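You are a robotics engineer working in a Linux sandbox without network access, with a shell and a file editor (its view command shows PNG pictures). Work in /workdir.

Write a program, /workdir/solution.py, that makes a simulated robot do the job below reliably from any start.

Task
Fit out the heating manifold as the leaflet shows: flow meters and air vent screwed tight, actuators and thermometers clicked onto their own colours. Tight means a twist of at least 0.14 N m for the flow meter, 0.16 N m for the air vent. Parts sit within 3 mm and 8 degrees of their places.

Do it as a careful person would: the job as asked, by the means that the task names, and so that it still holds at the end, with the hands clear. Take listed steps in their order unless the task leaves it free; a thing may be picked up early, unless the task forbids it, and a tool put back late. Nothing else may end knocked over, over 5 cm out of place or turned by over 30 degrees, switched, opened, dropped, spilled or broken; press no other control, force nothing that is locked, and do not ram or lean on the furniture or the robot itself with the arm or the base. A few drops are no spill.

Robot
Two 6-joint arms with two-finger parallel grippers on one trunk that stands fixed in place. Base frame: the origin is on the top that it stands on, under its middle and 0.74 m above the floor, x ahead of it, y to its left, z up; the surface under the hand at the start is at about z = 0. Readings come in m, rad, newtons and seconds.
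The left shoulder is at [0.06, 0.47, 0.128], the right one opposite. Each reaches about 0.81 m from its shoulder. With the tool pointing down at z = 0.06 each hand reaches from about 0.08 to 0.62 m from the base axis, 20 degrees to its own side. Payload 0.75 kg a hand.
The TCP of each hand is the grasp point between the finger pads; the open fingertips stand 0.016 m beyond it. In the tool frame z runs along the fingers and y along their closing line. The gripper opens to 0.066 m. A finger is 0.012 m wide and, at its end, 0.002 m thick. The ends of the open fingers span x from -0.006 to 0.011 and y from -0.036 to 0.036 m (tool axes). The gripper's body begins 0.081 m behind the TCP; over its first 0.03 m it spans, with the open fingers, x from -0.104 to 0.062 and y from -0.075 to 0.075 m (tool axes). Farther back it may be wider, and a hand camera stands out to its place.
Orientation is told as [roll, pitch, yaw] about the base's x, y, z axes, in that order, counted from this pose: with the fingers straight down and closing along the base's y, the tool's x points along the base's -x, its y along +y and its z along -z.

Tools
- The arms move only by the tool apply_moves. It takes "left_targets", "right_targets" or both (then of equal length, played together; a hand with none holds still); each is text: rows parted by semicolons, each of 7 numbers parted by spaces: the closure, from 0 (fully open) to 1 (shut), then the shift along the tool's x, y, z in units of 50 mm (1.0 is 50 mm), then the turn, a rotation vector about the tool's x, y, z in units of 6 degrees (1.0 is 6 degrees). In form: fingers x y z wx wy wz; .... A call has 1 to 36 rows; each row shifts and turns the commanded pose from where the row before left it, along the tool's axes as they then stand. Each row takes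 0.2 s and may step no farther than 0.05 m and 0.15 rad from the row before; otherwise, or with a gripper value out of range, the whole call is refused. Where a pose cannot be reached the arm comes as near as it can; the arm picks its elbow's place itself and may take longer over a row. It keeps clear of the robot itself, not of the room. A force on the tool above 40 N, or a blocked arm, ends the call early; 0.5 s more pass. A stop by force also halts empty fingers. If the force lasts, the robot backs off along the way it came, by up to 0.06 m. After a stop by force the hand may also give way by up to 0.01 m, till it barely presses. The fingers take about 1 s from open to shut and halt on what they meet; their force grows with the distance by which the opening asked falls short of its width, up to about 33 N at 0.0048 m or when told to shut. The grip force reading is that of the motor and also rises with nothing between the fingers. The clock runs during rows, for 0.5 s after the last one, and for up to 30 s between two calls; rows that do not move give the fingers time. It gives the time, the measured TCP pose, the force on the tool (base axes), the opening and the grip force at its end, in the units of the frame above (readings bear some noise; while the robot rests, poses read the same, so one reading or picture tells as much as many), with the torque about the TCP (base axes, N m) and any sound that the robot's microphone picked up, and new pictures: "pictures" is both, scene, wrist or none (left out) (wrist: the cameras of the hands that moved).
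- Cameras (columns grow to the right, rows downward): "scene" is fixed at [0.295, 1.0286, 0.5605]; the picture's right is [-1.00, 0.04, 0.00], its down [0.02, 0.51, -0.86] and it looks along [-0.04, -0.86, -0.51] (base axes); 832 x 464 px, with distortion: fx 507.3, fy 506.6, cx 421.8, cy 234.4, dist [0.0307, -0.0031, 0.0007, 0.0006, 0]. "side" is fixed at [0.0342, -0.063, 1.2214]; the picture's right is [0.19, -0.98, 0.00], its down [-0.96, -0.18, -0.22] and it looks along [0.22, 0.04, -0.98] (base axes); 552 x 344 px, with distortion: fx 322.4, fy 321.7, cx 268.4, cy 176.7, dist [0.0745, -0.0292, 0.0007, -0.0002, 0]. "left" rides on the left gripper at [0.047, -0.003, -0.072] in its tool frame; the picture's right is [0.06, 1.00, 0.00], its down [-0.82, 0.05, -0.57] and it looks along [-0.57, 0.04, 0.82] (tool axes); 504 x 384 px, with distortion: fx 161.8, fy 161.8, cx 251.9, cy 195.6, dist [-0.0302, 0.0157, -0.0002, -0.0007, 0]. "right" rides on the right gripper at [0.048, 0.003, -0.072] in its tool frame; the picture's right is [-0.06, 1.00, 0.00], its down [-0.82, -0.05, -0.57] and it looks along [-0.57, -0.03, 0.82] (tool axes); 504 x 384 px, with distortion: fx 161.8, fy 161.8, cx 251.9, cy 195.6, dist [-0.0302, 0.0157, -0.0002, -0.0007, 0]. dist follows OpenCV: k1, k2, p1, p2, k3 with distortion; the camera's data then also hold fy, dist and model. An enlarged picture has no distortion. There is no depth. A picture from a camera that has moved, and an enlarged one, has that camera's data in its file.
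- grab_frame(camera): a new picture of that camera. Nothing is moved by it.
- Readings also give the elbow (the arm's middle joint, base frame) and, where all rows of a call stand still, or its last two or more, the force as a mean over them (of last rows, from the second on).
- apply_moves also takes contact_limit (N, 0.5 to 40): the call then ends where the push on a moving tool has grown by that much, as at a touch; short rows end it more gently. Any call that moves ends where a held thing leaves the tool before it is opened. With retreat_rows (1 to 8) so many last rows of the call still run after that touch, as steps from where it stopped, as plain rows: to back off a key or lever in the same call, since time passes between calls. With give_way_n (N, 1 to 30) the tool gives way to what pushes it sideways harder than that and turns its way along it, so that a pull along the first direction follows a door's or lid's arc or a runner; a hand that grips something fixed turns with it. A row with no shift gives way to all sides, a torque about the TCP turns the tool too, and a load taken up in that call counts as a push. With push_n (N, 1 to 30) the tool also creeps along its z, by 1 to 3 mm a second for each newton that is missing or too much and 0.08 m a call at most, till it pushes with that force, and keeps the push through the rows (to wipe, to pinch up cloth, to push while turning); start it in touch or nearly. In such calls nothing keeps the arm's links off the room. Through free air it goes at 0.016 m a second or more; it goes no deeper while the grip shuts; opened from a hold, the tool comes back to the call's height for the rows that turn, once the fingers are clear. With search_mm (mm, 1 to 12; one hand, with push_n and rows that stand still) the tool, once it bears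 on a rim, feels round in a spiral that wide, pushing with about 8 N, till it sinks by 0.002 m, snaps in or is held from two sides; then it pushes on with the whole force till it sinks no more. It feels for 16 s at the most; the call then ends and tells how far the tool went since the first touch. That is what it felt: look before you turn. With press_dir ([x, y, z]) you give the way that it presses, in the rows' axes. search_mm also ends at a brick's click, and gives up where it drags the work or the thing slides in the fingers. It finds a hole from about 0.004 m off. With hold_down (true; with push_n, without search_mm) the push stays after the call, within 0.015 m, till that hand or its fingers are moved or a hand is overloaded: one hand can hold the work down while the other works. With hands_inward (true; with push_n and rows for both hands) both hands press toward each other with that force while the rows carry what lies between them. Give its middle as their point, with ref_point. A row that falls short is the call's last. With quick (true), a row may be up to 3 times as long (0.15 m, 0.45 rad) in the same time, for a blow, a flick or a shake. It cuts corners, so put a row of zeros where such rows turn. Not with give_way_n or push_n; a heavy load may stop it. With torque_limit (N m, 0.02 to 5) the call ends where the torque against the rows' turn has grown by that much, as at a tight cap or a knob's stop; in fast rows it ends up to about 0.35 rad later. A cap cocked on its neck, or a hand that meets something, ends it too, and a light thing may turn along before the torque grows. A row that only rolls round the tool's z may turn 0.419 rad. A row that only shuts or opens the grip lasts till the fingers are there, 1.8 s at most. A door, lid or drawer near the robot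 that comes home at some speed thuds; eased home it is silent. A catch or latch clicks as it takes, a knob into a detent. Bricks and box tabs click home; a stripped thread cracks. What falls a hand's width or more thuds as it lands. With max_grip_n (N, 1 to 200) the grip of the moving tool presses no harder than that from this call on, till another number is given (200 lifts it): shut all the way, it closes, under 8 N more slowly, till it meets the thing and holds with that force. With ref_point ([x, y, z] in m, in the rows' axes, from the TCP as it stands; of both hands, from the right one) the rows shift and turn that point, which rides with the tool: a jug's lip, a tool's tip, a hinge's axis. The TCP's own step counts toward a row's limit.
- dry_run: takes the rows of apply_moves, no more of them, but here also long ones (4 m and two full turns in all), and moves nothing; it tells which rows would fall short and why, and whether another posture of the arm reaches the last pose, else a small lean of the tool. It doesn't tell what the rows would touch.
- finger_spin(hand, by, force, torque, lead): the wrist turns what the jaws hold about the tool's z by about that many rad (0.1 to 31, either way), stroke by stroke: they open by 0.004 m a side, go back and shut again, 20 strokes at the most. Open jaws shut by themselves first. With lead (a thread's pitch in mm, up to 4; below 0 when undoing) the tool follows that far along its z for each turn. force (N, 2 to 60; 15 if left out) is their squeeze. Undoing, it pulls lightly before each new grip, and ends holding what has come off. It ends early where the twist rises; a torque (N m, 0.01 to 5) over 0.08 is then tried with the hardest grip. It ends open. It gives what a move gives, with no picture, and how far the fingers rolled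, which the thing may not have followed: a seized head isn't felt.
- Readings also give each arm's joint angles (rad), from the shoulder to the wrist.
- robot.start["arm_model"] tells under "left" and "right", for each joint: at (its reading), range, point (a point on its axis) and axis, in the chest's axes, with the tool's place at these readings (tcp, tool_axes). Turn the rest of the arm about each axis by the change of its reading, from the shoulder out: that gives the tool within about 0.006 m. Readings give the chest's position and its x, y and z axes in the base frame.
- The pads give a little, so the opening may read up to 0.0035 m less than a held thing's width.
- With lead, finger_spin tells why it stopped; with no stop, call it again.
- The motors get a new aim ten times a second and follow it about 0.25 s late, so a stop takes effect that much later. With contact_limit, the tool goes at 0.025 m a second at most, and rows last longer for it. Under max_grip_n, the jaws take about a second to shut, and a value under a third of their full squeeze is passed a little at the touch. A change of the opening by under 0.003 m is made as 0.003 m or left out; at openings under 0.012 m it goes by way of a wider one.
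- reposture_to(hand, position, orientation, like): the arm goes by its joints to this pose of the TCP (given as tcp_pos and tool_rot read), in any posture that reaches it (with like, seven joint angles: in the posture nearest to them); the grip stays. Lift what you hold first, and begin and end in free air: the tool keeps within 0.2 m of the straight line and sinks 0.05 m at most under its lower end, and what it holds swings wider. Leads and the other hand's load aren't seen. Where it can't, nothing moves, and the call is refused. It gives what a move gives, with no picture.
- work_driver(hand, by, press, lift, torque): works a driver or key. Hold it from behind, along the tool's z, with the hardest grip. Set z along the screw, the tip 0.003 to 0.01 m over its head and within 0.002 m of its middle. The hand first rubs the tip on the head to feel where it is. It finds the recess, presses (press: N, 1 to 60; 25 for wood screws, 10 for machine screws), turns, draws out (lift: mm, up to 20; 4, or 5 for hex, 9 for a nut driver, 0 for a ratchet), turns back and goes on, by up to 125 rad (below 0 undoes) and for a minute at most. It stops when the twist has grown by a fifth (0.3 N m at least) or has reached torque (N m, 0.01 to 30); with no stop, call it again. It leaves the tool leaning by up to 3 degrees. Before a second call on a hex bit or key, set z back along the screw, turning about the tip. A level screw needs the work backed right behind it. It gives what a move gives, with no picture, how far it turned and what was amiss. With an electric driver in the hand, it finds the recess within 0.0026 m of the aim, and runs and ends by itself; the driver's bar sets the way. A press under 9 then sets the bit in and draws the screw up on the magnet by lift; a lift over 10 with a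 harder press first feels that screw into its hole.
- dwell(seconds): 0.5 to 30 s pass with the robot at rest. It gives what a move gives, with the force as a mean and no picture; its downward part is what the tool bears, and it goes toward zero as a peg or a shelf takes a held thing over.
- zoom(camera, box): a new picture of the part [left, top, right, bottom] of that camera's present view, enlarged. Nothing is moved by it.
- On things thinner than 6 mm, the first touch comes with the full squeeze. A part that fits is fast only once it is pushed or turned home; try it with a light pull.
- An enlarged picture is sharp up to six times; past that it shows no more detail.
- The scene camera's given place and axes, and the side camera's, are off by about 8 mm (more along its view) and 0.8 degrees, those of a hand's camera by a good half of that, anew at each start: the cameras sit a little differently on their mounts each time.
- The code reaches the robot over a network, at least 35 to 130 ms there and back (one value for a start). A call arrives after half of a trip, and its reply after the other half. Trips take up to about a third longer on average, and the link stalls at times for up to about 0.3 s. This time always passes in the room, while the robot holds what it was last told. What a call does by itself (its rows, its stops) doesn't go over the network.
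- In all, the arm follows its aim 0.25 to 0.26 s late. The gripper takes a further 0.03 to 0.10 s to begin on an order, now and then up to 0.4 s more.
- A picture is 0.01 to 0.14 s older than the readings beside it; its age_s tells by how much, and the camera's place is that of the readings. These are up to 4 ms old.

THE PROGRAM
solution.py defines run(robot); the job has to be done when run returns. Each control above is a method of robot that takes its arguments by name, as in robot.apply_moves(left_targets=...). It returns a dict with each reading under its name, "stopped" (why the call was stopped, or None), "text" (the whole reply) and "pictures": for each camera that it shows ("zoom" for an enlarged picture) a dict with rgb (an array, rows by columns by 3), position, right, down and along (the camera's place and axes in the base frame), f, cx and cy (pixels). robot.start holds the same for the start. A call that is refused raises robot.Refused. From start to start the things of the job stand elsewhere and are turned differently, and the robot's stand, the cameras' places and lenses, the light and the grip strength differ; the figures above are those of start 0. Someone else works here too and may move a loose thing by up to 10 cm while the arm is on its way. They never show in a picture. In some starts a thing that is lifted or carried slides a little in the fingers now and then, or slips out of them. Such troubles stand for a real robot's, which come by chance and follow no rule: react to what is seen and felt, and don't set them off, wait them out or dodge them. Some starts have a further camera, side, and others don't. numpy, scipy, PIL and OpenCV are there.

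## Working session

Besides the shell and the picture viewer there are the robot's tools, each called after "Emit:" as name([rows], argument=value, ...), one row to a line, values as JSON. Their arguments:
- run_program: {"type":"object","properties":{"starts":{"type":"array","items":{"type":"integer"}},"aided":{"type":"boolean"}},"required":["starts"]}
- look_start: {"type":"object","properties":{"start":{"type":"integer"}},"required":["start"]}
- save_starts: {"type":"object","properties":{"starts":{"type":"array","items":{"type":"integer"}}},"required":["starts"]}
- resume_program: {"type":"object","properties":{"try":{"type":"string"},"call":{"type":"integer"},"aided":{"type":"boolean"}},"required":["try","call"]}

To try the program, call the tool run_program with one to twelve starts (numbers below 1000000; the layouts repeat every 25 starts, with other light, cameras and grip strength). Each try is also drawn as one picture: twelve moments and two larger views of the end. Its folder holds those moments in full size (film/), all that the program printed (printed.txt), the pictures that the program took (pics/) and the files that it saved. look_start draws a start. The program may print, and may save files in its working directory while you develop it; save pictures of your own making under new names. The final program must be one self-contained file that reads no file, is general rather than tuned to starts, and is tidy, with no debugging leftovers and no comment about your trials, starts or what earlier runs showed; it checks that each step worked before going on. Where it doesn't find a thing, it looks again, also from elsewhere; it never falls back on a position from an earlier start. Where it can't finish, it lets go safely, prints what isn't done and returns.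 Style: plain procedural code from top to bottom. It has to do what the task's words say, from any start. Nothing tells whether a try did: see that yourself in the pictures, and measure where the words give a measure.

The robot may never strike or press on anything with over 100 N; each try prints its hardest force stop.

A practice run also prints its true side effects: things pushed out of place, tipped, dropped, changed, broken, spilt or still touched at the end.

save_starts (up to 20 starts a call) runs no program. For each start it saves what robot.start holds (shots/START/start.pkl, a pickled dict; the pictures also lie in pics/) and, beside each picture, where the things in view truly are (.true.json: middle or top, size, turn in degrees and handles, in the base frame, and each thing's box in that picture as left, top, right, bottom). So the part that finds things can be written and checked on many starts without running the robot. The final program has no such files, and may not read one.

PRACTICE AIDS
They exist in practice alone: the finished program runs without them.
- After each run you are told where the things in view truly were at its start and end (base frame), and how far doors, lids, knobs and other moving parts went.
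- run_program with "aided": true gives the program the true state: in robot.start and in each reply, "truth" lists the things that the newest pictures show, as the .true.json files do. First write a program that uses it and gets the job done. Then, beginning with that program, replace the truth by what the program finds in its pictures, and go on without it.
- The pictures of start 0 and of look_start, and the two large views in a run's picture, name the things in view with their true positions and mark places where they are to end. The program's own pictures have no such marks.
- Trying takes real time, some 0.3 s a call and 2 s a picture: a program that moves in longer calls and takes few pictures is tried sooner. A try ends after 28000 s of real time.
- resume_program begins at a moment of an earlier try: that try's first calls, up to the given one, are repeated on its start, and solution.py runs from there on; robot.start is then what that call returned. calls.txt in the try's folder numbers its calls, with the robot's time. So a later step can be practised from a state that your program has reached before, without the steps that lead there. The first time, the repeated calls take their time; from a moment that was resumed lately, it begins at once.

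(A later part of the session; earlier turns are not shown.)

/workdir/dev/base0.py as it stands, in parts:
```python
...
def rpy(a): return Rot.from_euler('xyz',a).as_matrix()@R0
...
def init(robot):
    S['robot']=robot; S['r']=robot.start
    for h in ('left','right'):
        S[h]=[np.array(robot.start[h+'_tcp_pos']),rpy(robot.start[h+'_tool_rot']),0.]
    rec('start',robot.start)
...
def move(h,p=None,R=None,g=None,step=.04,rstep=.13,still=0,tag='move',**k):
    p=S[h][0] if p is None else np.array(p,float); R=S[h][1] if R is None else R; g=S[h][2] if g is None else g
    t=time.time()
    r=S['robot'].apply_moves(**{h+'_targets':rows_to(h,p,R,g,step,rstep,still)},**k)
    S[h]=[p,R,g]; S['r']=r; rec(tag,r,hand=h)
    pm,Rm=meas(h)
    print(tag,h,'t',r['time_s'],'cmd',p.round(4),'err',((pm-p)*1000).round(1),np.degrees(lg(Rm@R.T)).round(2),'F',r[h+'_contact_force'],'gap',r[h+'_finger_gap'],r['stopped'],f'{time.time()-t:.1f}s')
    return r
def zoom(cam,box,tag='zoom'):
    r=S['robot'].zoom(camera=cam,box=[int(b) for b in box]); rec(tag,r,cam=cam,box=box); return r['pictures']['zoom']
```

```bash
cd /workdir; d=$(ls -d runs/* | tail -1); cut -c1-900 $d/printed.txt; ls $d $d/pics | tr '\n' ' '
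```

```text
/workdir/runs/004_start0 3.13.15 (main, Aug  5 2026, 12:25:43) [GCC 15.3.0] True
move left t 0.8 cmd [0.3022 0.3547 0.3004] err [-0.2 -0.3  0. ] [-0.11  0.06  0.  ] F [-1.6, -0.2, -1.6] gap 0.066 None 0.4s
time_s: 0.8
left_tcp_pos: [0.302, 0.3544, 0.3004]
left_tool_rot: [0.005, 0.014, 0.0]
left_contact_force: [-1.6, -0.2, -1.6]
left_mean force: [-1.37, 0.3, -2.28]
left_moment: [-0.01, -0.26, 0.04]
left_finger_gap: 0.066
left_gripper_force: 0.0
left_joint angles: [0.445, -0.265, 0.0, 1.611, 0.002, 1.812, 0.445]
left_elbow: [0.0408, 0.4788, 0.433]
right_tcp_pos: [0.3001, -0.4703, 0.3241]
right_tool_rot: [-0.004, 0.014, 0.0]
right_contact_force: [-1.5, 0.5, -2.0]
right_mean force: [-0.89, -0.06, -1.46]
right_moment: [0.06, -0.24, 0.0]
right_finger_gap: 0.066
right_gripper_force: 0.0
right_joint angles: [0.002, -0.333, 0.0, 1.59, -0.003, 1.901, 0.0]
right_elbow: [0.0179, -0.4698, 0.431]
left joints allow a turn about the tool's z of: [3.491, -2.618]
chest position: [0.0, 0.0001, 0.1279]
chest axes: [[1.0, 0.0, 0.0], [0.0, 1.0, 0.0], [0.0, 0.0, 1.0]]
move left t 1.6 cmd [0.3022 0.3547 0.3004] err [-0.2 -0.3  0. ] [-0.11  0.06  0.  ] F [-1.3, -0.1, -2.3] gap 0.066 None 0.4s
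move left t 2.4 cmd [0.3022 0.3547 0.3004] err [-0.2 -0.3  0. ] [-0.11  0.06  0.  ] F [-2.4, 0.3, -1.4] gap 0.066 None 0.4s
move left t 3.4 cmd [0.3  0.35 0.25] err [0.4 0.8 0.5] [ 0.23  0.52 -0.  ] F [7.4, -3.2, 5.4] gap 0.066 None 0.5s
move left t 4.2 cmd [0.3  0.35 0.25] err [0.2 0.9 0. ] [ 0.23  0.52 -0.  ] F [7.7, -2.8, 5.5] gap 0.066 None 0.4s
move left t 5.0 cmd [0.3  0.35 0.25] err [0.2 0.9 0. ] [ 0.23  0.52 -0.  ] F [8.1, -2.7, 5.3] gap 0.066 None 0.3s
move left t 5.8 cmd [0.302 0.35  0.25 ] err [-1.5  0.7  0. ] [ 0.23  0.52 -0.  ] F [2.1, 0.3, 1.7] gap 0.066 None 0.6s
move left t 6.6 cmd [0.304 0.35  0.25 ] err [-3.5  0.5  0. ] [ 0.11  0.4  -0.  ] F [-2.4, 1.6, -1.6] gap 0.066 None 0.4s
move left t 7.4 cmd [0.306 0.35  0.25 ] err [-3.8  0.7 -2. ] [ 0.23  0.57 -0.  ] F [-5.9, 2.0, -4.9] gap 0.066 None 0.4s
move left t 8.2 cmd [0.304 0.35  0.25 ] err [-1.7  0.7 -2.1] [ 0.23  0.57 -0.  ] F [-0.1, -1.0, -0.1] gap 0.066 None 0.4s
move left t 9.0 cmd [0.302 0.35  0.25 ] err [ 0.3  0.6 -2.1] [ 0.23  0.57 -0.  ] F [1.7, -1.6, -0.7] gap 0.066 None 0.4s
move left t 9.8 cmd [0.3  0.35 0.25] err [ 2.2  0.5 -2. ] [ 0.23  0.57 -0.  ] F [5.1, -2.4, -0.3] gap 0.066 None 0.4s
move left t 10.6 cmd [0.3   0.352 0.25 ] err [ 2.  -1.4 -1.6] [ 0.23  0.52 -0.  ] F [6.6, -2.6, 0.4] gap 0.066 None 0.4s
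move left t 11.4 cmd [0.3   0.354 0.25 ] err [ 1.9 -2.8 -0.6] [ 0.11  0.29 -0.  ] F [6.7, -3.2, 4.6] gap 0.066 None 0.6s
move left t 12.4 cmd [0.3   0.356 0.25 ] err [ 1.1 -2.4 -0.9] [0.11 0.4  0.11] F [6.5, -3.8, 3.9] gap 0.066 None 0.4s
move left t 13.2 cmd [0.3   0.354 0.25 ] err [ 1.1 -0.5 -0.9] [0.11 0.4  0.11] F [3.3, -2.4, 1.6] gap 0.066 None 0.4s
move left t 14.0 cmd [0.3   0.352 0.25 ] err [ 0.2 -0.3 -0.9] [0.11 0.4  0.11] F [0.7, 0.0, -0.4] gap 0.066 None 0.4s
move left t 14.9 cmd [0.3  0.35 0.25] err [-0.6  0.3 -0.9] [ 0.11  0.4  -0.  ] F [-3.4, 1.7, -3.5] gap 0.066 None 0.4s
move left t 15.7 cmd [0.3   0.35  0.252] err [-1.2  0.1 -2.4] [ 0.23  0.52 -0.  ] F [-4.5, 2.3, -6.4] gap 0.066 None 0.4s
move left t 16.4 cmd [0.3   0.35  0.254] err [-1.1  0.1 -1.6] [ 0.11  0.4  -0.  ] F [-5.1, 3.1, -5.9] gap 0.066 None 0.6s
move left t 17.3 cmd [0.3   0.35  0.256] err [-1.1 -0.1 -2.4] [ 0.11  0.4  -0.  ] F [-3.8, 2.1, -4.9] gap 0.066 None 0.4s
move left t 18.1 cmd [0.3   0.35  0.254] err [-1.1 -0.1 -0.3] [ 0.11  0.4  -0.  ] F [-2.0, 1.9, -1.4] gap 0.066 None 0.4s
move left t 18.9 cmd [0.3   0.35  0.252] err [ 0.  -0.6  1.8] [-0.    0.11  0.11] F [1.1, -0.2, 2.9] gap 0.066 None 0.4s
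move left t 19.7 cmd [0.3  0.35 0.25] err [ 0.5 -0.7  2.9] [-0.11 -0.11  0.11] F [1.6, -0.9, 5.6] gap 0.066 None 0.4s
move left t 21.1 cmd [0.3  0.35 0.2 ] err [-2.   0.6 -0.2] [ 0.15 -0.29 -0.08] F [-8.1, 2.5, -5.5] gap 0.066 None 1.0s
move left t 22.7 cmd [0.45 0.4  0.15] err [-2.4 -0.5  0.7] [-0.25  0.29  0.02] F [-12.9, 0.9, -3.1] gap 0.066 None 1.2s
move left t 24.1 cmd [0.45 0.4  0.15] err [ 1.   0.4 -3.3] [-0.29  1.09  0.23] F [11.5, -1.6, 1.9] gap 0.066 None 1.0s
move left t 26.1 cmd [0.45 0.4  0.15] err [ 0.9 -0.7 -4.1] [-0.07  0.89  0.46] F [6.4, -0.7, 0.4] gap 0.066 None 1.3s
move left t 28.5 cmd [0.3 0.1 0.2] err [-0.8 -1.   0.8] [ 0.69  0.11 -0.17] F [-6.7, 10.8, -5.0] gap 0.066 None 1.5s
move left t 29.9 cmd [0.3  0.05 0.2 ] err [ 1.5  9.4 -0.4] [-2.78 -3.47  0.2 ] F [-10.6, 17.3, -7.3] gap 0.066 None 1.0s
move left t 31.3 cmd [0.4  0.05 0.15] err [ 3.6  5.7 -8.1] [-1.56 -2.09  0.35] F [13.9, -17.2, 3.2] gap 0.066 None 1.0s
move left t 33.1 cmd [0.4  0.   0.15] err [ 4.9  8.1 -4.8] [-1.38 -2.23  0.34] F [8.5, -11.4, -1.2] gap 0.066 None 1.3s
move left t 35.7 cmd [0.3  0.35 0.25] err [  0.2  12.7 -16.6] [-3.04 -3.21 -0.09] F [5.8, -2.7, 1.6] gap 0.066 None 1.5s
time_s: 35.7
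left_tcp_pos: [0.3002, 0.3627, 0.2334]
left_tool_rot: [-0.053, -0.056, 0.0]
left_contact_force: [5.8, -2.7, 1.6]
left_moment: [-0.09, -0.25, 0.01]
left_finger_gap: 0.066
left_gripper_force: 0.0
left_joint angles: [0.4, -0.365, 0.0, 1.925, 0.026, 1.51, 0.396]
left_elbow: [0.0131, 0.4899, 0.4299]
right_tcp_pos: [0.3001, -0.4703, 0.3241]
right_tool_rot: [-0.004, 0.014, 0.0]
right_contact_force: [-1.3, -0.2, -1.2]
right_moment: [0.02, -0.21, -0.03]
right_finger_gap: 0.066
right_gripper_force: 0.0
right_joint angles: [0.002, -0.333, 0.0, 1.59, -0.003, 1.901, 0.0]
right_elbow: [0.0179, -0.4698, 0.431]
left joints allow a turn about the tool's z of: [3.316, -2.618]
chest position: [0.0, 0.0001, 0.1279]
chest axes: [[1.0, 0.0, 0.0], [0.0, 1.0, 0.0], [0.0, 0.0, 1.0]]
move right t 37.3 cmd [ 0.3  -0.35  0.2 ] err [ 2.6 -1.1  2.6] [-0.25 -0.86  0.36] F [0.8, -0.5, 4.1] gap 0.066 None 1.2s
move right t 39.2 cmd [ 0.45 -0.2   0.15] err [ -8.5 -10.8   0.9] [-0.36  0.14 -1.92] F [-17.9, -11.6, -4.5] gap 0.066 None 1.3s
move right t 40.7 cmd [ 0.45 -0.2   0.15] err [-6.8 -9.7 -6.6] [-0.96  0.72 -1.71] F [13.1, 8.9, 1.9] gap 0.066 None 1.0s
move right t 42.6 cmd [ 0.3  -0.05  0.2 ] err [  5.9 -19.2  -5.3] [ 0.43 -2.05 -3.22] F [-6.6, -10.4, -3.2] gap 0.066 None 1.2s
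move right t 44.0 cmd [ 0.35 -0.05  0.15] err [  8.  -19.7 -12.7] [-0.22 -1.17 -3.16] F [10.4, 14.8, 2.3] gap 0.066 None 1.0s
move right t 46.4 cmd [ 0.3  -0.35  0.25] err [ -9.3 -19.5 -10.8] [ 1.21 -2.21 -2.78] F [6.3, 3.2, 3.7] gap 0.066 None 1.5s
2.49 times; it has an f, cx and cy of its own dict_keys(['stopped', 'text', '2.49 times; it has an f, cx and cy of its own', 'truth', 'pictures']) {'position': array([ 0.2408, -0.3656,  0.3084]), 'right': array([0.1066, 0.9939, 0.0254]), 'down': array([ 0.791 , -0.1001,  0.6036]), 'along': array([ 0.6025, -0.0443, -0.7969]), 'f': 402.3, 'cx': 256.3, 'cy': 243.4, 'age_s': 0.037}
{'stopped': None, 'text': 'left hand would fall short: row 1 (row 1: the arm is stretched; short by 0.222 m and 0.0 rad; no clear posture reaches the last pose from here)', 'left hand would fall short': 'row 1 (row 1: the arm is stretched; short by 0.222 m and 0.0 rad; no clear posture reaches the last pose from here)', 'truth': [{'name': 'locking collar', 'centre': [0.122, 0.311, 0.007], 'size': [0.028, 0.028, 0.013], 'yaw': -149.0, 'tilt': 0, 'foot_top_z': [0.0, 0.013]}, {'name': 'locking collar', 'centre': [0.475, 0.118, 0.007], 'size': [0.028, 0.028, 0.013], 'yaw': -172.0, 'tilt': 0, 'foot_top_z': [0.0, 0.013]}, {'name': 'locking collar', 'centre': [0.494, 0.55, 0.007], 'size': [0.028, 0.028, 0.013], 'yaw': -152.0, 'tilt': 0, 'foot_top_z': [0.0, 0.013]}, {'name': 'locking collar', 'centre': [0.22, 0.45, 0.007], 'size': [0.028, 0.028, 0.013], 'yaw': 14.0, 'tilt': 0, 'foot_top_z': [0.0
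runs/004_start0: calls.txt film film.png log.pkl pics printed.txt solution.py  runs/004_start0/pics: 000_left.json 000_left.png 000_right.json 000_right.png 000_scene.json 000_scene.png 000_side.json 000_side.png 028_left.json 028_left.png 030_left.json 030_left.png 031_left.json 031_left.png 032_left.json 032_left.png 034_left.json 034_left.png 035_left.json 035_left.png 036_left.json 036_left.png 038_left.json 038_left.png 039_left.json 039_left.png 040_right.json 040_right.png 042_right.json 042_right.png 043_right.json 043_right.png 044_right.json 044_right.png 046_right.json 046_right.png 047_right.json 047_right.png 048_zoom.json 048_zoom.png 
```

```bash
cd /workdir; cat > dev/mont.py <<'EOF'
import sys, cv2, numpy as np
def mont(ims, cols, out='/tmp/a.png', w=None, labels=None):
    ims=[cv2.imread(i) if isinstance(i,str) else i for i in ims]
    w=w or ims[0].shape[1]
    ims=[cv2.resize(i,(w,int(round(i.shape[0]*w/i.shape[1]))),interpolation=cv2.INTER_AREA) for i in ims]
    h=max(i.shape[0] for i in ims)
    ims=[np.vstack([i,np.zeros((h-i.shape[0],w,3),np.uint8)]) for i in ims]
    if labels:
        for i,l in zip(ims,labels): cv2.putText(i,l,(3,13),0,.45,(0,0,0),3); cv2.putText(i,l,(3,13),0,.45,(0,255,255),1)
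    while len(ims)%cols: ims.append(np.zeros_like(ims[0]))
    cv2.imwrite(out,np.vstack([np.hstack(ims[r:r+cols]) for r in range(0,len(ims),cols)]))
if __name__=='__main__':
    cols=int(sys.argv[1]); w=int(sys.argv[2]); fs=sys.argv[3:]
    mont(fs,cols,w=w,labels=[f.split('/')[-1][:-4] for f in fs])
EOF
cd runs/004_start0/pics; python3 /workdir/dev/mont.py 3 504 028_left.png 030_left.png 031_left.png 034_left.png 035_left.png 036_left.png 042_right.png 044_right.png 046_right.png; python3 - <<'EOF'
import pickle
L=pickle.load(open('../log.pkl','rb'))
for d in L:
    if d['pics'] and d['tag']=='move': print(d['text'][-330:].replace('\n',' | ') if 'short' in d['text'] else '', [k for k in d if 'short' in k])
print(L[-2]['truth'][:3])
EOF
```

```text
 []
 []
 []
 []
 []
.23, 0.02] | right_finger_gap: 0.066 | right_gripper_force: 0.0 | right_joint angles: [0.002, -0.333, 0.0, 1.59, -0.003, 1.901, 0.0] | right_elbow: [0.0179, -0.4698, 0.431] | left joints allow a turn about the tool's z of: [3.316, -2.793] | chest position: [0.0, 0.0001, 0.1279] | chest axes: [[1.0, 0.0, 0.0], [0.0, 1.0, 0.0], [0.0, 0.0, 1.0]] []
 []
 []
 []
 []
-0.329, 0.2899] | right hand out of reach, approached as far as the arm can: row 6 (row 6: joint 5 at its end (1 is at the shoulder); short by 0.013 m and 0.035 rad) | right joints allow a turn about the tool's z of: [2.793, -3.142] | chest position: [0.0, 0.0001, 0.1279] | chest axes: [[1.0, 0.0, 0.0], [0.0, 1.0, 0.0], [0.0, 0.0, 1.0]] []
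 []
-0.2597, 0.303] | right hand out of reach, approached as far as the arm can: row 6 (row 6: joint 5 at its end (1 is at the shoulder); short by 0.019 m and 0.052 rad) | right joints allow a turn about the tool's z of: [2.618, -3.316] | chest position: [0.0, 0.0001, 0.1279] | chest axes: [[1.0, 0.0, 0.0], [0.0, 1.0, 0.0], [0.0, 0.0, 1.0]] []
 []
 []
[{'name': 'locking collar', 'centre': [0.122, 0.311, 0.007], 'size': [0.028, 0.028, 0.013], 'yaw': -149.0, 'tilt': 0, 'foot_top_z': [0.0, 0.013]}, {'name': 'locking collar', 'centre': [0.475, 0.118, 0.007], 'size': [0.028, 0.028, 0.013], 'yaw': -172.0, 'tilt': 0, 'foot_top_z': [0.0, 0.013]}, {'name': 'locking collar', 'centre': [0.494, 0.55, 0.007], 'size': [0.028, 0.028, 0.013], 'yaw': -152.0, 'tilt': 0, 'foot_top_z': [0.0, 0.013]}]
```

View /tmp/a.png

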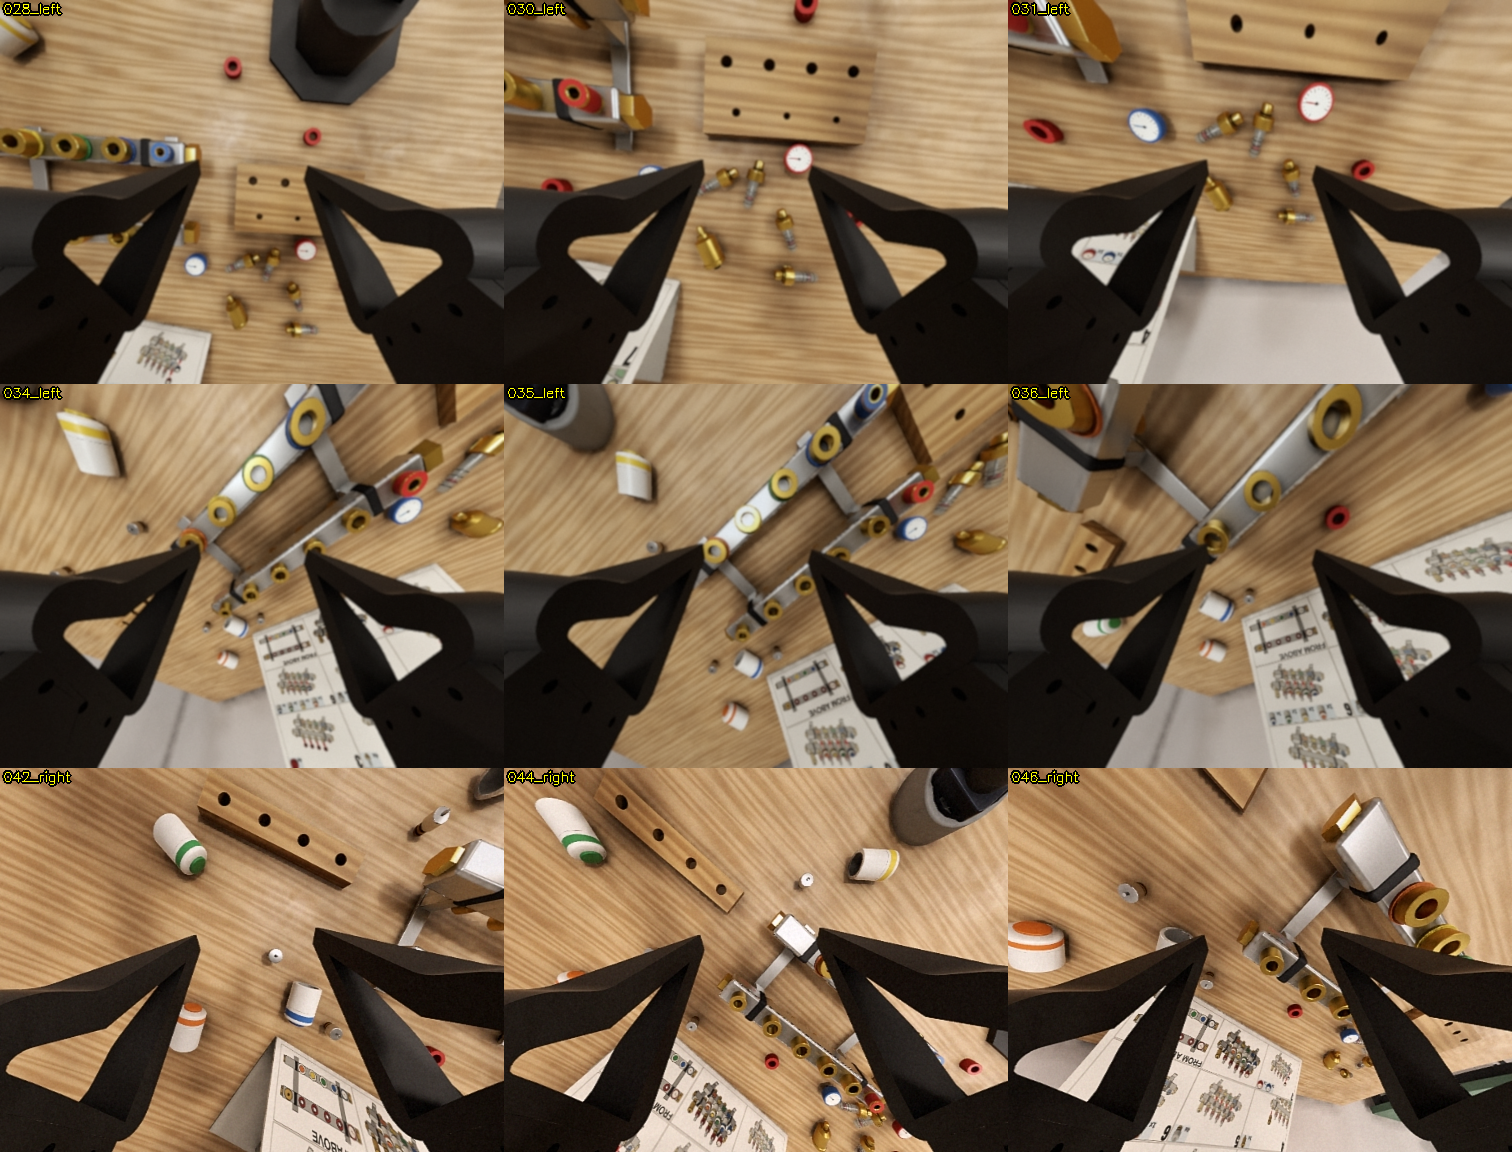

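```bash
cd /workdir/runs/004_start0; cat pics/030_left.json; echo; python3 - <<'EOF'
import pickle, numpy as np
L=pickle.load(open('log.pkl','rb'))
d=[d for d in L if d['pics'] and d['tag']=='move'][1]
print(d['truth'][0], d['truth'][-1]); print([k for k in d]); print(d['pics'])
print(L[0]['arm_model'])
EOF
cat calls.txt | tail -20; cat /workdir/shots/0/pics/000_left.true.json | head -c 1500
```

```text
{"position": [0.4407, 0.3969, 0.2381], "right": [-0.054, 0.9982, 0.0254], "down": [0.9928, 0.051, 0.1091], "along": [0.1077, 0.0311, -0.9937], "f": 161.8, "cx": 251.9, "cy": 195.6, "fy": 161.8, "dist": [-0.0302, 0.0157, -0.0002, -0.0007, 0], "model": "radial", "age_s": 0.048}
{'name': 'locking collar', 'centre': [0.122, 0.311, 0.007], 'size': [0.028, 0.028, 0.013], 'yaw': -149.0, 'tilt': 0, 'foot_top_z': [0.0, 0.013]} {'name': 'flow meter', 'centre': [0.453, 0.397, 0.011], 'size': [0.025, 0.025, 0.069], 'yaw': 38.0, 'tilt': 98, 'foot_top_z': [-0.008, 0.03]}
['stopped', 'text', 'time_s', 'left_tcp_pos', 'left_tool_rot', 'left_contact_force', 'left_moment', 'left_finger_gap', 'left_gripper_force', 'left_joint angles', 'left_elbow', 'right_tcp_pos', 'right_tool_rot', 'right_contact_force', 'right_moment', 'right_finger_gap', 'right_gripper_force', 'right_joint angles', 'right_elbow', "left joints allow a turn about the tool's z of", 'chest position', 'chest axes', 'truth', 'pics', 'tag', 'hand', 'cmd']
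{'left': {'position': array([0.4407, 0.3969, 0.2381]), 'right': array([-0.054 ,  0.9982,  0.0254]), 'down': array([0.9928, 0.051 , 0.1091]), 'along': array([ 0.1077,  0.0311, -0.9937]), 'f': 161.8, 'cx': 251.9, 'cy': 195.6, 'fy': 161.8, 'dist': array([-0.0302,  0.0157, -0.0002, -0.0007,  0.    ]), 'model': 'radial', 'age_s': 0.048}}
{'left': {'at': [0.44558, -0.26529, 0.0, 1.61076, -0.00122, 1.812, 0.44488], 'range': [[-3.05433, 3.05433], [-1.81514, 1.22173], [0.0, 0.0], [0.03491, 3.10669], [-3.05433, 3.05433], [-1.8326, 2.19911], [-3.05433, 3.05433]], 'point': [[0.06, 0.47, -0.048], [0.06, 0.47, 0.0], [0.06, 0.47, 0.0], [0.0409, 0.4791, 0.3052], [0.2168, 0.3951, 0.3498], [0.3047, 0.3531, 0.3722], [0.3033, 0.3539, 0.2675]], 'axis': [[0.0, 0.0, -1.0], [0.4309, 0.9024, 0.0], [0.0, 0.0, 0.0], [0.4309, 0.9024, 0.0], [-0.8796, 0.42, -0.2235], [0.4307, 0.9025, 0.0011], [0.0138, -0.0078, 0.9999]], 'slides': [False, False, False, False, False, False, False], 'tcp': [0.3021, 0.3547, 0.1725], 'tool_axes': [[-0.9999, -0.0005, 0.013], [-0.0004, 1.0, 0.0078], [-0.013, 0.0078, -0.9999]]}, 'right': {'at': [0.0014, -0.33388, 0.0, 1.58965, -0.00332, 1.90119, -0.00087], 'range': [[-3.05433, 3.05433], [-1.81514, 1.22173], [0.0, 0.0], [0.03491, 3.10669], [-3.05433, 3.05433], [-1.8326, 2.19911], [-3.05433, 3.05433]], 'point': [[0.06, -0.47, -0.048], [0.06, -0.47, 0.0], [0.06, -0.47, 0.0], [0.0179, -0.4701, 0.303], [0.2081, -0.4698, 0.365], [0.3032, -0.4696, 0.3959], [0.3016, -0.47, 0.2912]], 'axis': [[0.0, 0.0, 1.0], [-0.0015, 1.0, 0.0], [0.0, 0.0, 0.0], [-0.0015, 1.0, 0.0], [0.9508, 0.0014, 0.3098], [-0.0005, 1.0, -0.0031], [-0.0153, -0.0031, -0.9999]], 'slides': [False, False, False, False, False, False, False], 'tcp': [0.3002, -0.4703, 0.1962], 'tool_axes': [[-0.9999, -0.0004, 0.0145], [-0.0005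, 1.0, -0.0031], [-0.0145, -0.0031, -0.9999]]}}
22 18.1 s apply_moves
23 18.9 s apply_moves
24 19.7 s apply_moves
25 21.1 s apply_moves
26 22.7 s apply_moves
27 24.1 s apply_moves
28 26.1 s apply_moves
29 28.5 s apply_moves
30 29.9 s apply_moves
31 31.3 s apply_moves
32 33.1 s apply_moves
33 35.7 s apply_moves
34 37.3 s apply_moves
35 39.2 s apply_moves
36 40.7 s apply_moves
37 42.6 s apply_moves
38 44.0 s apply_moves
39 46.4 s apply_moves
40 46.5 s zoom
41 46.6 s dry_run
{"time_s": 0.0, "things": [{"name": "locking collar", "centre": [0.122, 0.311, 0.007], "size": [0.028, 0.028, 0.013], "yaw": -149.0, "tilt": 0, "foot_top_z": [0.0, 0.013]}, {"name": "locking collar", "centre": [0.475, 0.118, 0.007], "size": [0.028, 0.028, 0.013], "yaw": -172.0, "tilt": 0, "foot_top_z": [0.0, 0.013]}, {"name": "locking collar", "centre": [0.494, 0.55, 0.007], "size": [0.028, 0.028, 0.013], "yaw": -152.0, "tilt": 0, "foot_top_z": [0.0, 0.013]}, {"name": "locking collar", "centre": [0.22, 0.45, 0.007], "size": [0.028, 0.028, 0.013], "yaw": 14.0, "tilt": 0, "foot_top_z": [0.0, 0.013], "box": [300, 55, 318, 76]}, {"name": "valve insert", "centre": [0.135, -0.265, 0.016], "size": [0.019, 0.019, 0.032], "yaw": 3.0, "tilt": 0, "foot_top_z": [0.0, 0.032]}, {"name": "valve insert", "centre": [0.497, -0.056, 0.016], "size": [0.019, 0.019, 0.032], "yaw": -119.0, "tilt": 0, "foot_top_z": [0.0, 0.032], "box": [86, 179, 100, 187]}, {"name": "valve insert", "centre": [0.194, -0.067, 0.016], "size": [0.019, 0.019, 0.032], "yaw": -173.0, "tilt": 0, "foot_top_z": [0.0, 0.032], "box": [-41, -14, -19, 7]}, {"name": "valve insert", "centre": [0.432, -0.18, 0.016], "size": [0.019, 0.019, 0.032], "yaw": -145.0, "tilt": 0, "foot_top_z": [0.0, 0.032], "box": [9, 151, 33, 163]}, {"name": "yellow actuator", "centre":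 [0.113, -0.005, 0.02], "size": [0.039, 0.039, 0.055], "yaw": 128.0, "tilt": 90, "foot_top_z": [0.0, 0.039]}, {"name": "blue actuator", "centre": [0.478, -0.117, 0.02], "siz
```

```bash
cd /workdir; cat dev/base0.py > solution.py; cat >> solution.py <<'EOF'
def proj(c,P):
    d=np.array(P)-c['position']; z=d@c['along']
    return np.array([c['cx']+c['f']*(d@c['right'])/z, c['cy']+c['f']*(d@c['down'])/z])
def zat(cam,c,P,k=6):
    H,W=c['rgb'].shape[:2]; u=proj(c,P); w,h=W/k,H/k
    x=np.clip(u[0]-w/2,0,W-w); y=np.clip(u[1]-h/2,0,H-h)
    return zoom(cam,[x,y,x+w,y+h])
def run(robot):
    init(robot)
    c=robot.start['pictures']['scene']
    for P in ([.453,.397,.011],[.53,.30,.015],[.45,.23,.02],[.43,.47,.02],[.478,-.117,.02],[.194,-.067,.016],[.4,.1,.06],[.29,.1,.06],[.22,.45,.007]):
        zat('scene',c,P)
    # horizontal close looks with the right hand
    h='right'
    for q,a in (([.20,-.14,.10],[0,-.7,1.57]),([.195,-.11,.05],[0,-.7,1.57]),([.20,-.14,.2],[0,-.7,1.57]),([.23,-.05,.2],[0,-.7,0.6]),([.23,-.05,.11],[0,-.75,0.6]),([.23,-.05,.2],[0,-.3,0.6]),([.34,-.05,.22],[0,0,0.9]),([.34,-.1,.2],[0,0,0.3]),([.30,-.2,.16],[0,-.6,1.5]),([.30,-.35,.25],[0,0,0])):
        r=move(h,q,rpy(a),pictures='wrist')
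        zoom(h,[0,0,252,192]); zoom(h,[126,0,378,192]); zoom(h,[252,0,504,192]); zoom(h,[168,90,336,218])
EOF
```

```text
(no output)
```

Emit:
run_program(starts=[0], aided=true)

```text
start 0: the program ran to its end; ended at 25 s after 59 calls; force stops 0; side effects: none; picture: runs/005_start0/film.png
truly, at the start (base frame, m): locking collar middle [0.122, 0.311, 0.007], turned -149.0 degrees; locking collar middle [0.475, 0.118, 0.007], turned -172.0 degrees; locking collar middle [0.494, 0.55, 0.007], turned -152.0 degrees; locking collar middle [0.22, 0.45, 0.007], turned 14.0 degrees; valve insert middle [0.135, -0.265, 0.016], turned 3.0 degrees; valve insert middle [0.497, -0.056, 0.016], turned -119.0 degrees; valve insert middle [0.194, -0.067, 0.016], turned -173.0 degrees; valve insert middle [0.432, -0.18, 0.016], turned -145.0 degrees; yellow actuator middle [0.113, -0.005, 0.02], turned 128.0 degrees; blue actuator middle [0.478, -0.117, 0.02], turned 9.0 degrees; green actuator middle [0.358, -0.339, 0.02], turned 65.0 degrees; orange actuator middle [0.567, -0.249, 0.02], turned -172.0 degrees; flow meter middle [0.589, 0.471, 0.011], turned 133.0 degrees; flow meter middle [0.517, 0.45, 0.011], turned -41.0 degrees; flow meter middle [0.453, 0.344, 0.011], turned -109.0 degrees; flow meter middle [0.453, 0.397, 0.011], turned 38.0 degrees
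truly, at the end (base frame, m): locking collar middle [0.122, 0.311, 0.007], turned -149.0 degrees; locking collar middle [0.475, 0.118, 0.007], turned -172.0 degrees; locking collar middle [0.494, 0.55, 0.007], turned -152.0 degrees; locking collar middle [0.22, 0.45, 0.007], turned 14.0 degrees; valve insert middle [0.135, -0.265, 0.016], turned 3.0 degrees; valve insert middle [0.497, -0.056, 0.016], turned -119.0 degrees; valve insert middle [0.194, -0.067, 0.016], turned -173.0 degrees; valve insert middle [0.432, -0.18, 0.016], turned -145.0 degrees; yellow actuator middle [0.113, -0.005, 0.02], turned 128.0 degrees; blue actuator middle [0.478, -0.117, 0.02], turned 9.0 degrees; green actuator middle [0.358, -0.339, 0.02], turned 65.0 degrees; orange actuator middle [0.567, -0.249, 0.02], turned -172.0 degrees; flow meter middle [0.589, 0.471, 0.011], turned 133.0 degrees; flow meter middle [0.517, 0.45, 0.011], turned -41.0 degrees; flow meter middle [0.453, 0.344, 0.011], turned -109.0 degrees; flow meter middle [0.453, 0.397, 0.011], turned 38.0 degrees
move right t 4.4 cmd [ 0.2  -0.14  0.1 ] err [ 2.  -1.7  0.5] [-0.51 -0.71  0.04] F [1.1, -0.9, 3.1] gap 0.066 None 2.0s
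move right t 5.8 cmd [ 0.195 -0.11   0.05 ] err [-0.1 -4.4 -1. ] [-0.8  -0.31  0.2 ] F [-2.2, -4.8, 2.3] gap 0.066 None 0.8s
move right t 7.9 cmd [ 0.2  -0.14  0.2 ] err [ -0.6  -0.6 -10.4] [-1.43  0.4  -0.02] F [-0.3, -0.2, -6.5] gap 0.066 None 1.0s
move right t 10.7 cmd [ 0.23 -0.05  0.2 ] err [ 1.3 -2.6 -5.7] [-1.06 -0.25  0.07] F [-0.4, -9.2, -1.6] gap 0.066 None 1.5s
move right t 12.3 cmd [ 0.23 -0.05  0.11] err [ 4.9 -1.   1.6] [-0.11 -0.14 -0.61] F [-0.7, 2.2, 4.2] gap 0.066 None 0.9s
move right t 14.1 cmd [ 0.23 -0.05  0.2 ] err [ 0.6 -3.4 -5. ] [-0.9  -0.62 -0.11] F [-3.1, -9.7, -3.9] gap 0.066 None 1.0s
move right t 15.9 cmd [ 0.34 -0.05  0.22] err [ 0.7 -2.8 -3.6] [-1.13 -0.12 -0.57] F [-8.9, -13.8, -6.4] gap 0.066 None 1.1s
move right t 17.9 cmd [ 0.34 -0.1   0.2 ] err [ 1.4  1.8 -9.3] [-1.6   0.52  0.53] F [10.2, 14.3, 4.0] gap 0.066 None 1.0s
move right t 21.1 cmd [ 0.3  -0.2   0.16] err [ 1.7  0.9 -3.5] [-1.09 -0.02 -0.12] F [8.4, 5.4, 1.3] gap 0.066 None 1.8s
move right t 24.8 cmd [ 0.3  -0.35  0.25] err [-2.4  0.5 -1.4] [-0.29 -0.    0.17] F [-5.7, -3.4, -6.0] gap 0.066 None 2.1s
```

```bash
cd /workdir; d=$(ls -d runs/* | tail -1); cd $d/pics; ls *.png | tr '\n' ' '; python3 /workdir/dev/mont.py 2 832 00[1-8]_zoom.png
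```

```text
000_left.png 000_right.png 000_scene.png 000_side.png 001_zoom.png 002_zoom.png 003_zoom.png 004_zoom.png 005_zoom.png 006_zoom.png 007_zoom.png 008_zoom.png 009_zoom.png 010_right.png 011_zoom.png 012_zoom.png 013_zoom.png 014_zoom.png 015_right.png 017_zoom.png 018_zoom.png 019_zoom.png 020_zoom.png 021_right.png 022_zoom.png 023_zoom.png 024_zoom.png 025_zoom.png 026_right.png 027_zoom.png 028_zoom.png 030_zoom.png 031_zoom.png 032_right.png 033_zoom.png 034_zoom.png 035_zoom.png 036_zoom.png 037_right.png 038_zoom.png 039_zoom.png 040_zoom.png 041_zoom.png 042_right.png 044_zoom.png 045_zoom.png 046_zoom.png 047_zoom.png 048_right.png 049_zoom.png 050_zoom.png 051_zoom.png 052_zoom.png 053_right.png 055_zoom.png 056_zoom.png 057_zoom.png 058_zoom.png 059_right.png 060_zoom.png 061_zoom.png 062_zoom.png 063_zoom.png 
```

View /tmp/a.png

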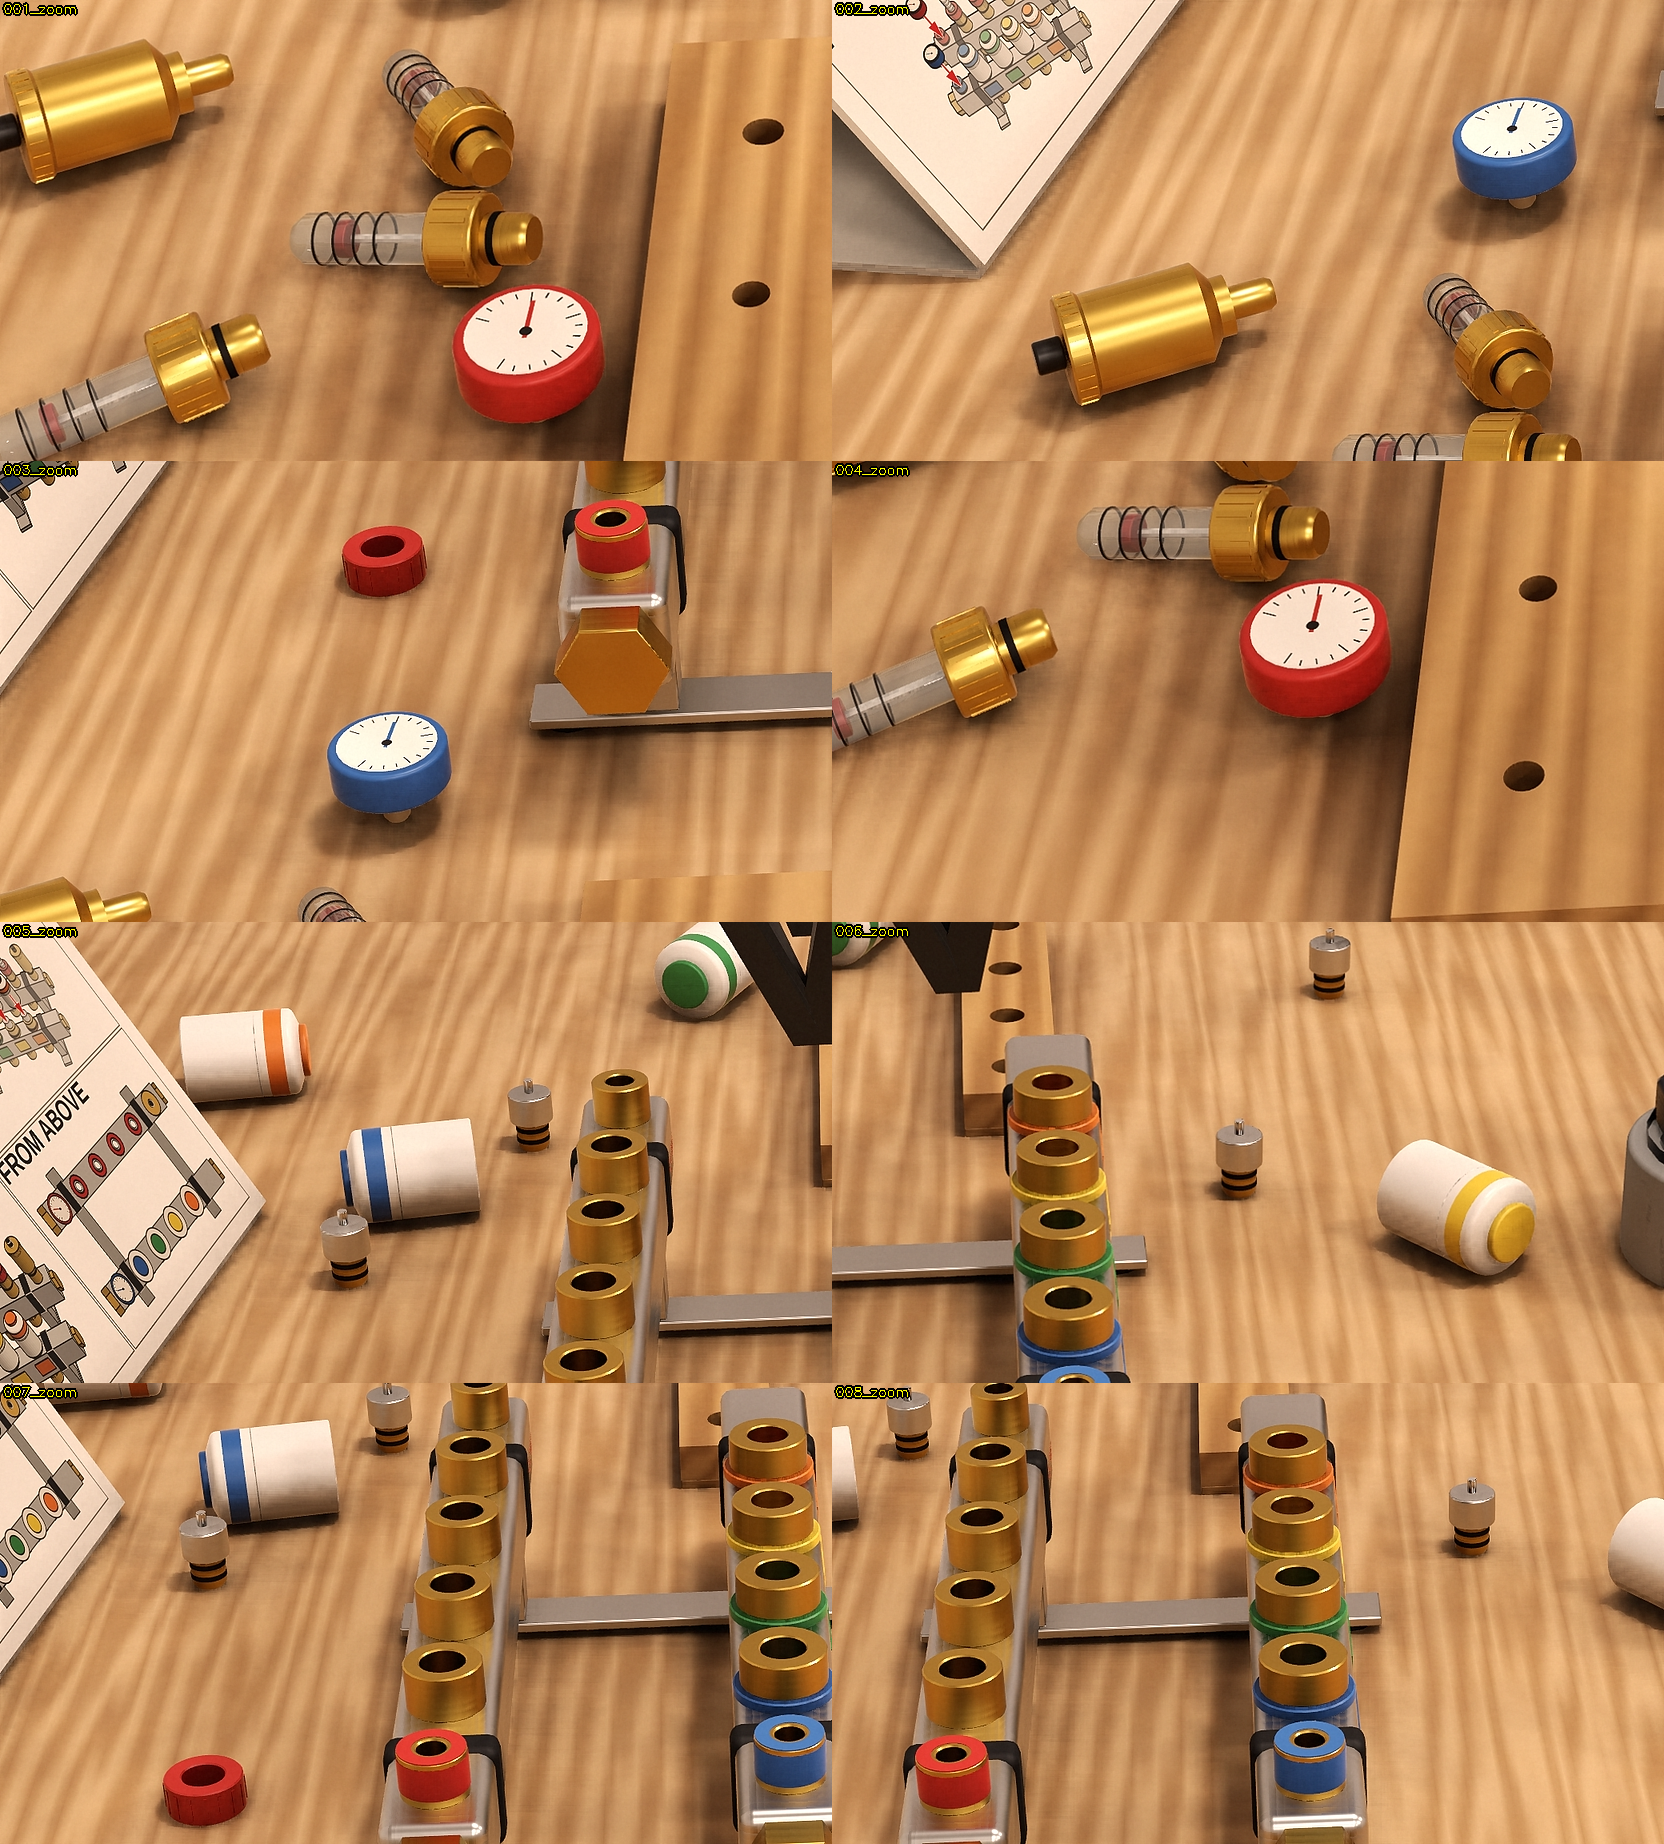

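```bash
cd /workdir; d=$(ls -d runs/* | tail -1); cd $d/pics; python3 /workdir/dev/mont.py 3 504 015_right.png 020_zoom.png 032_right.png 036_zoom.png 042_right.png 045_zoom.png 048_right.png 052_zoom.png 058_zoom.png
```

```text
(no output)
```

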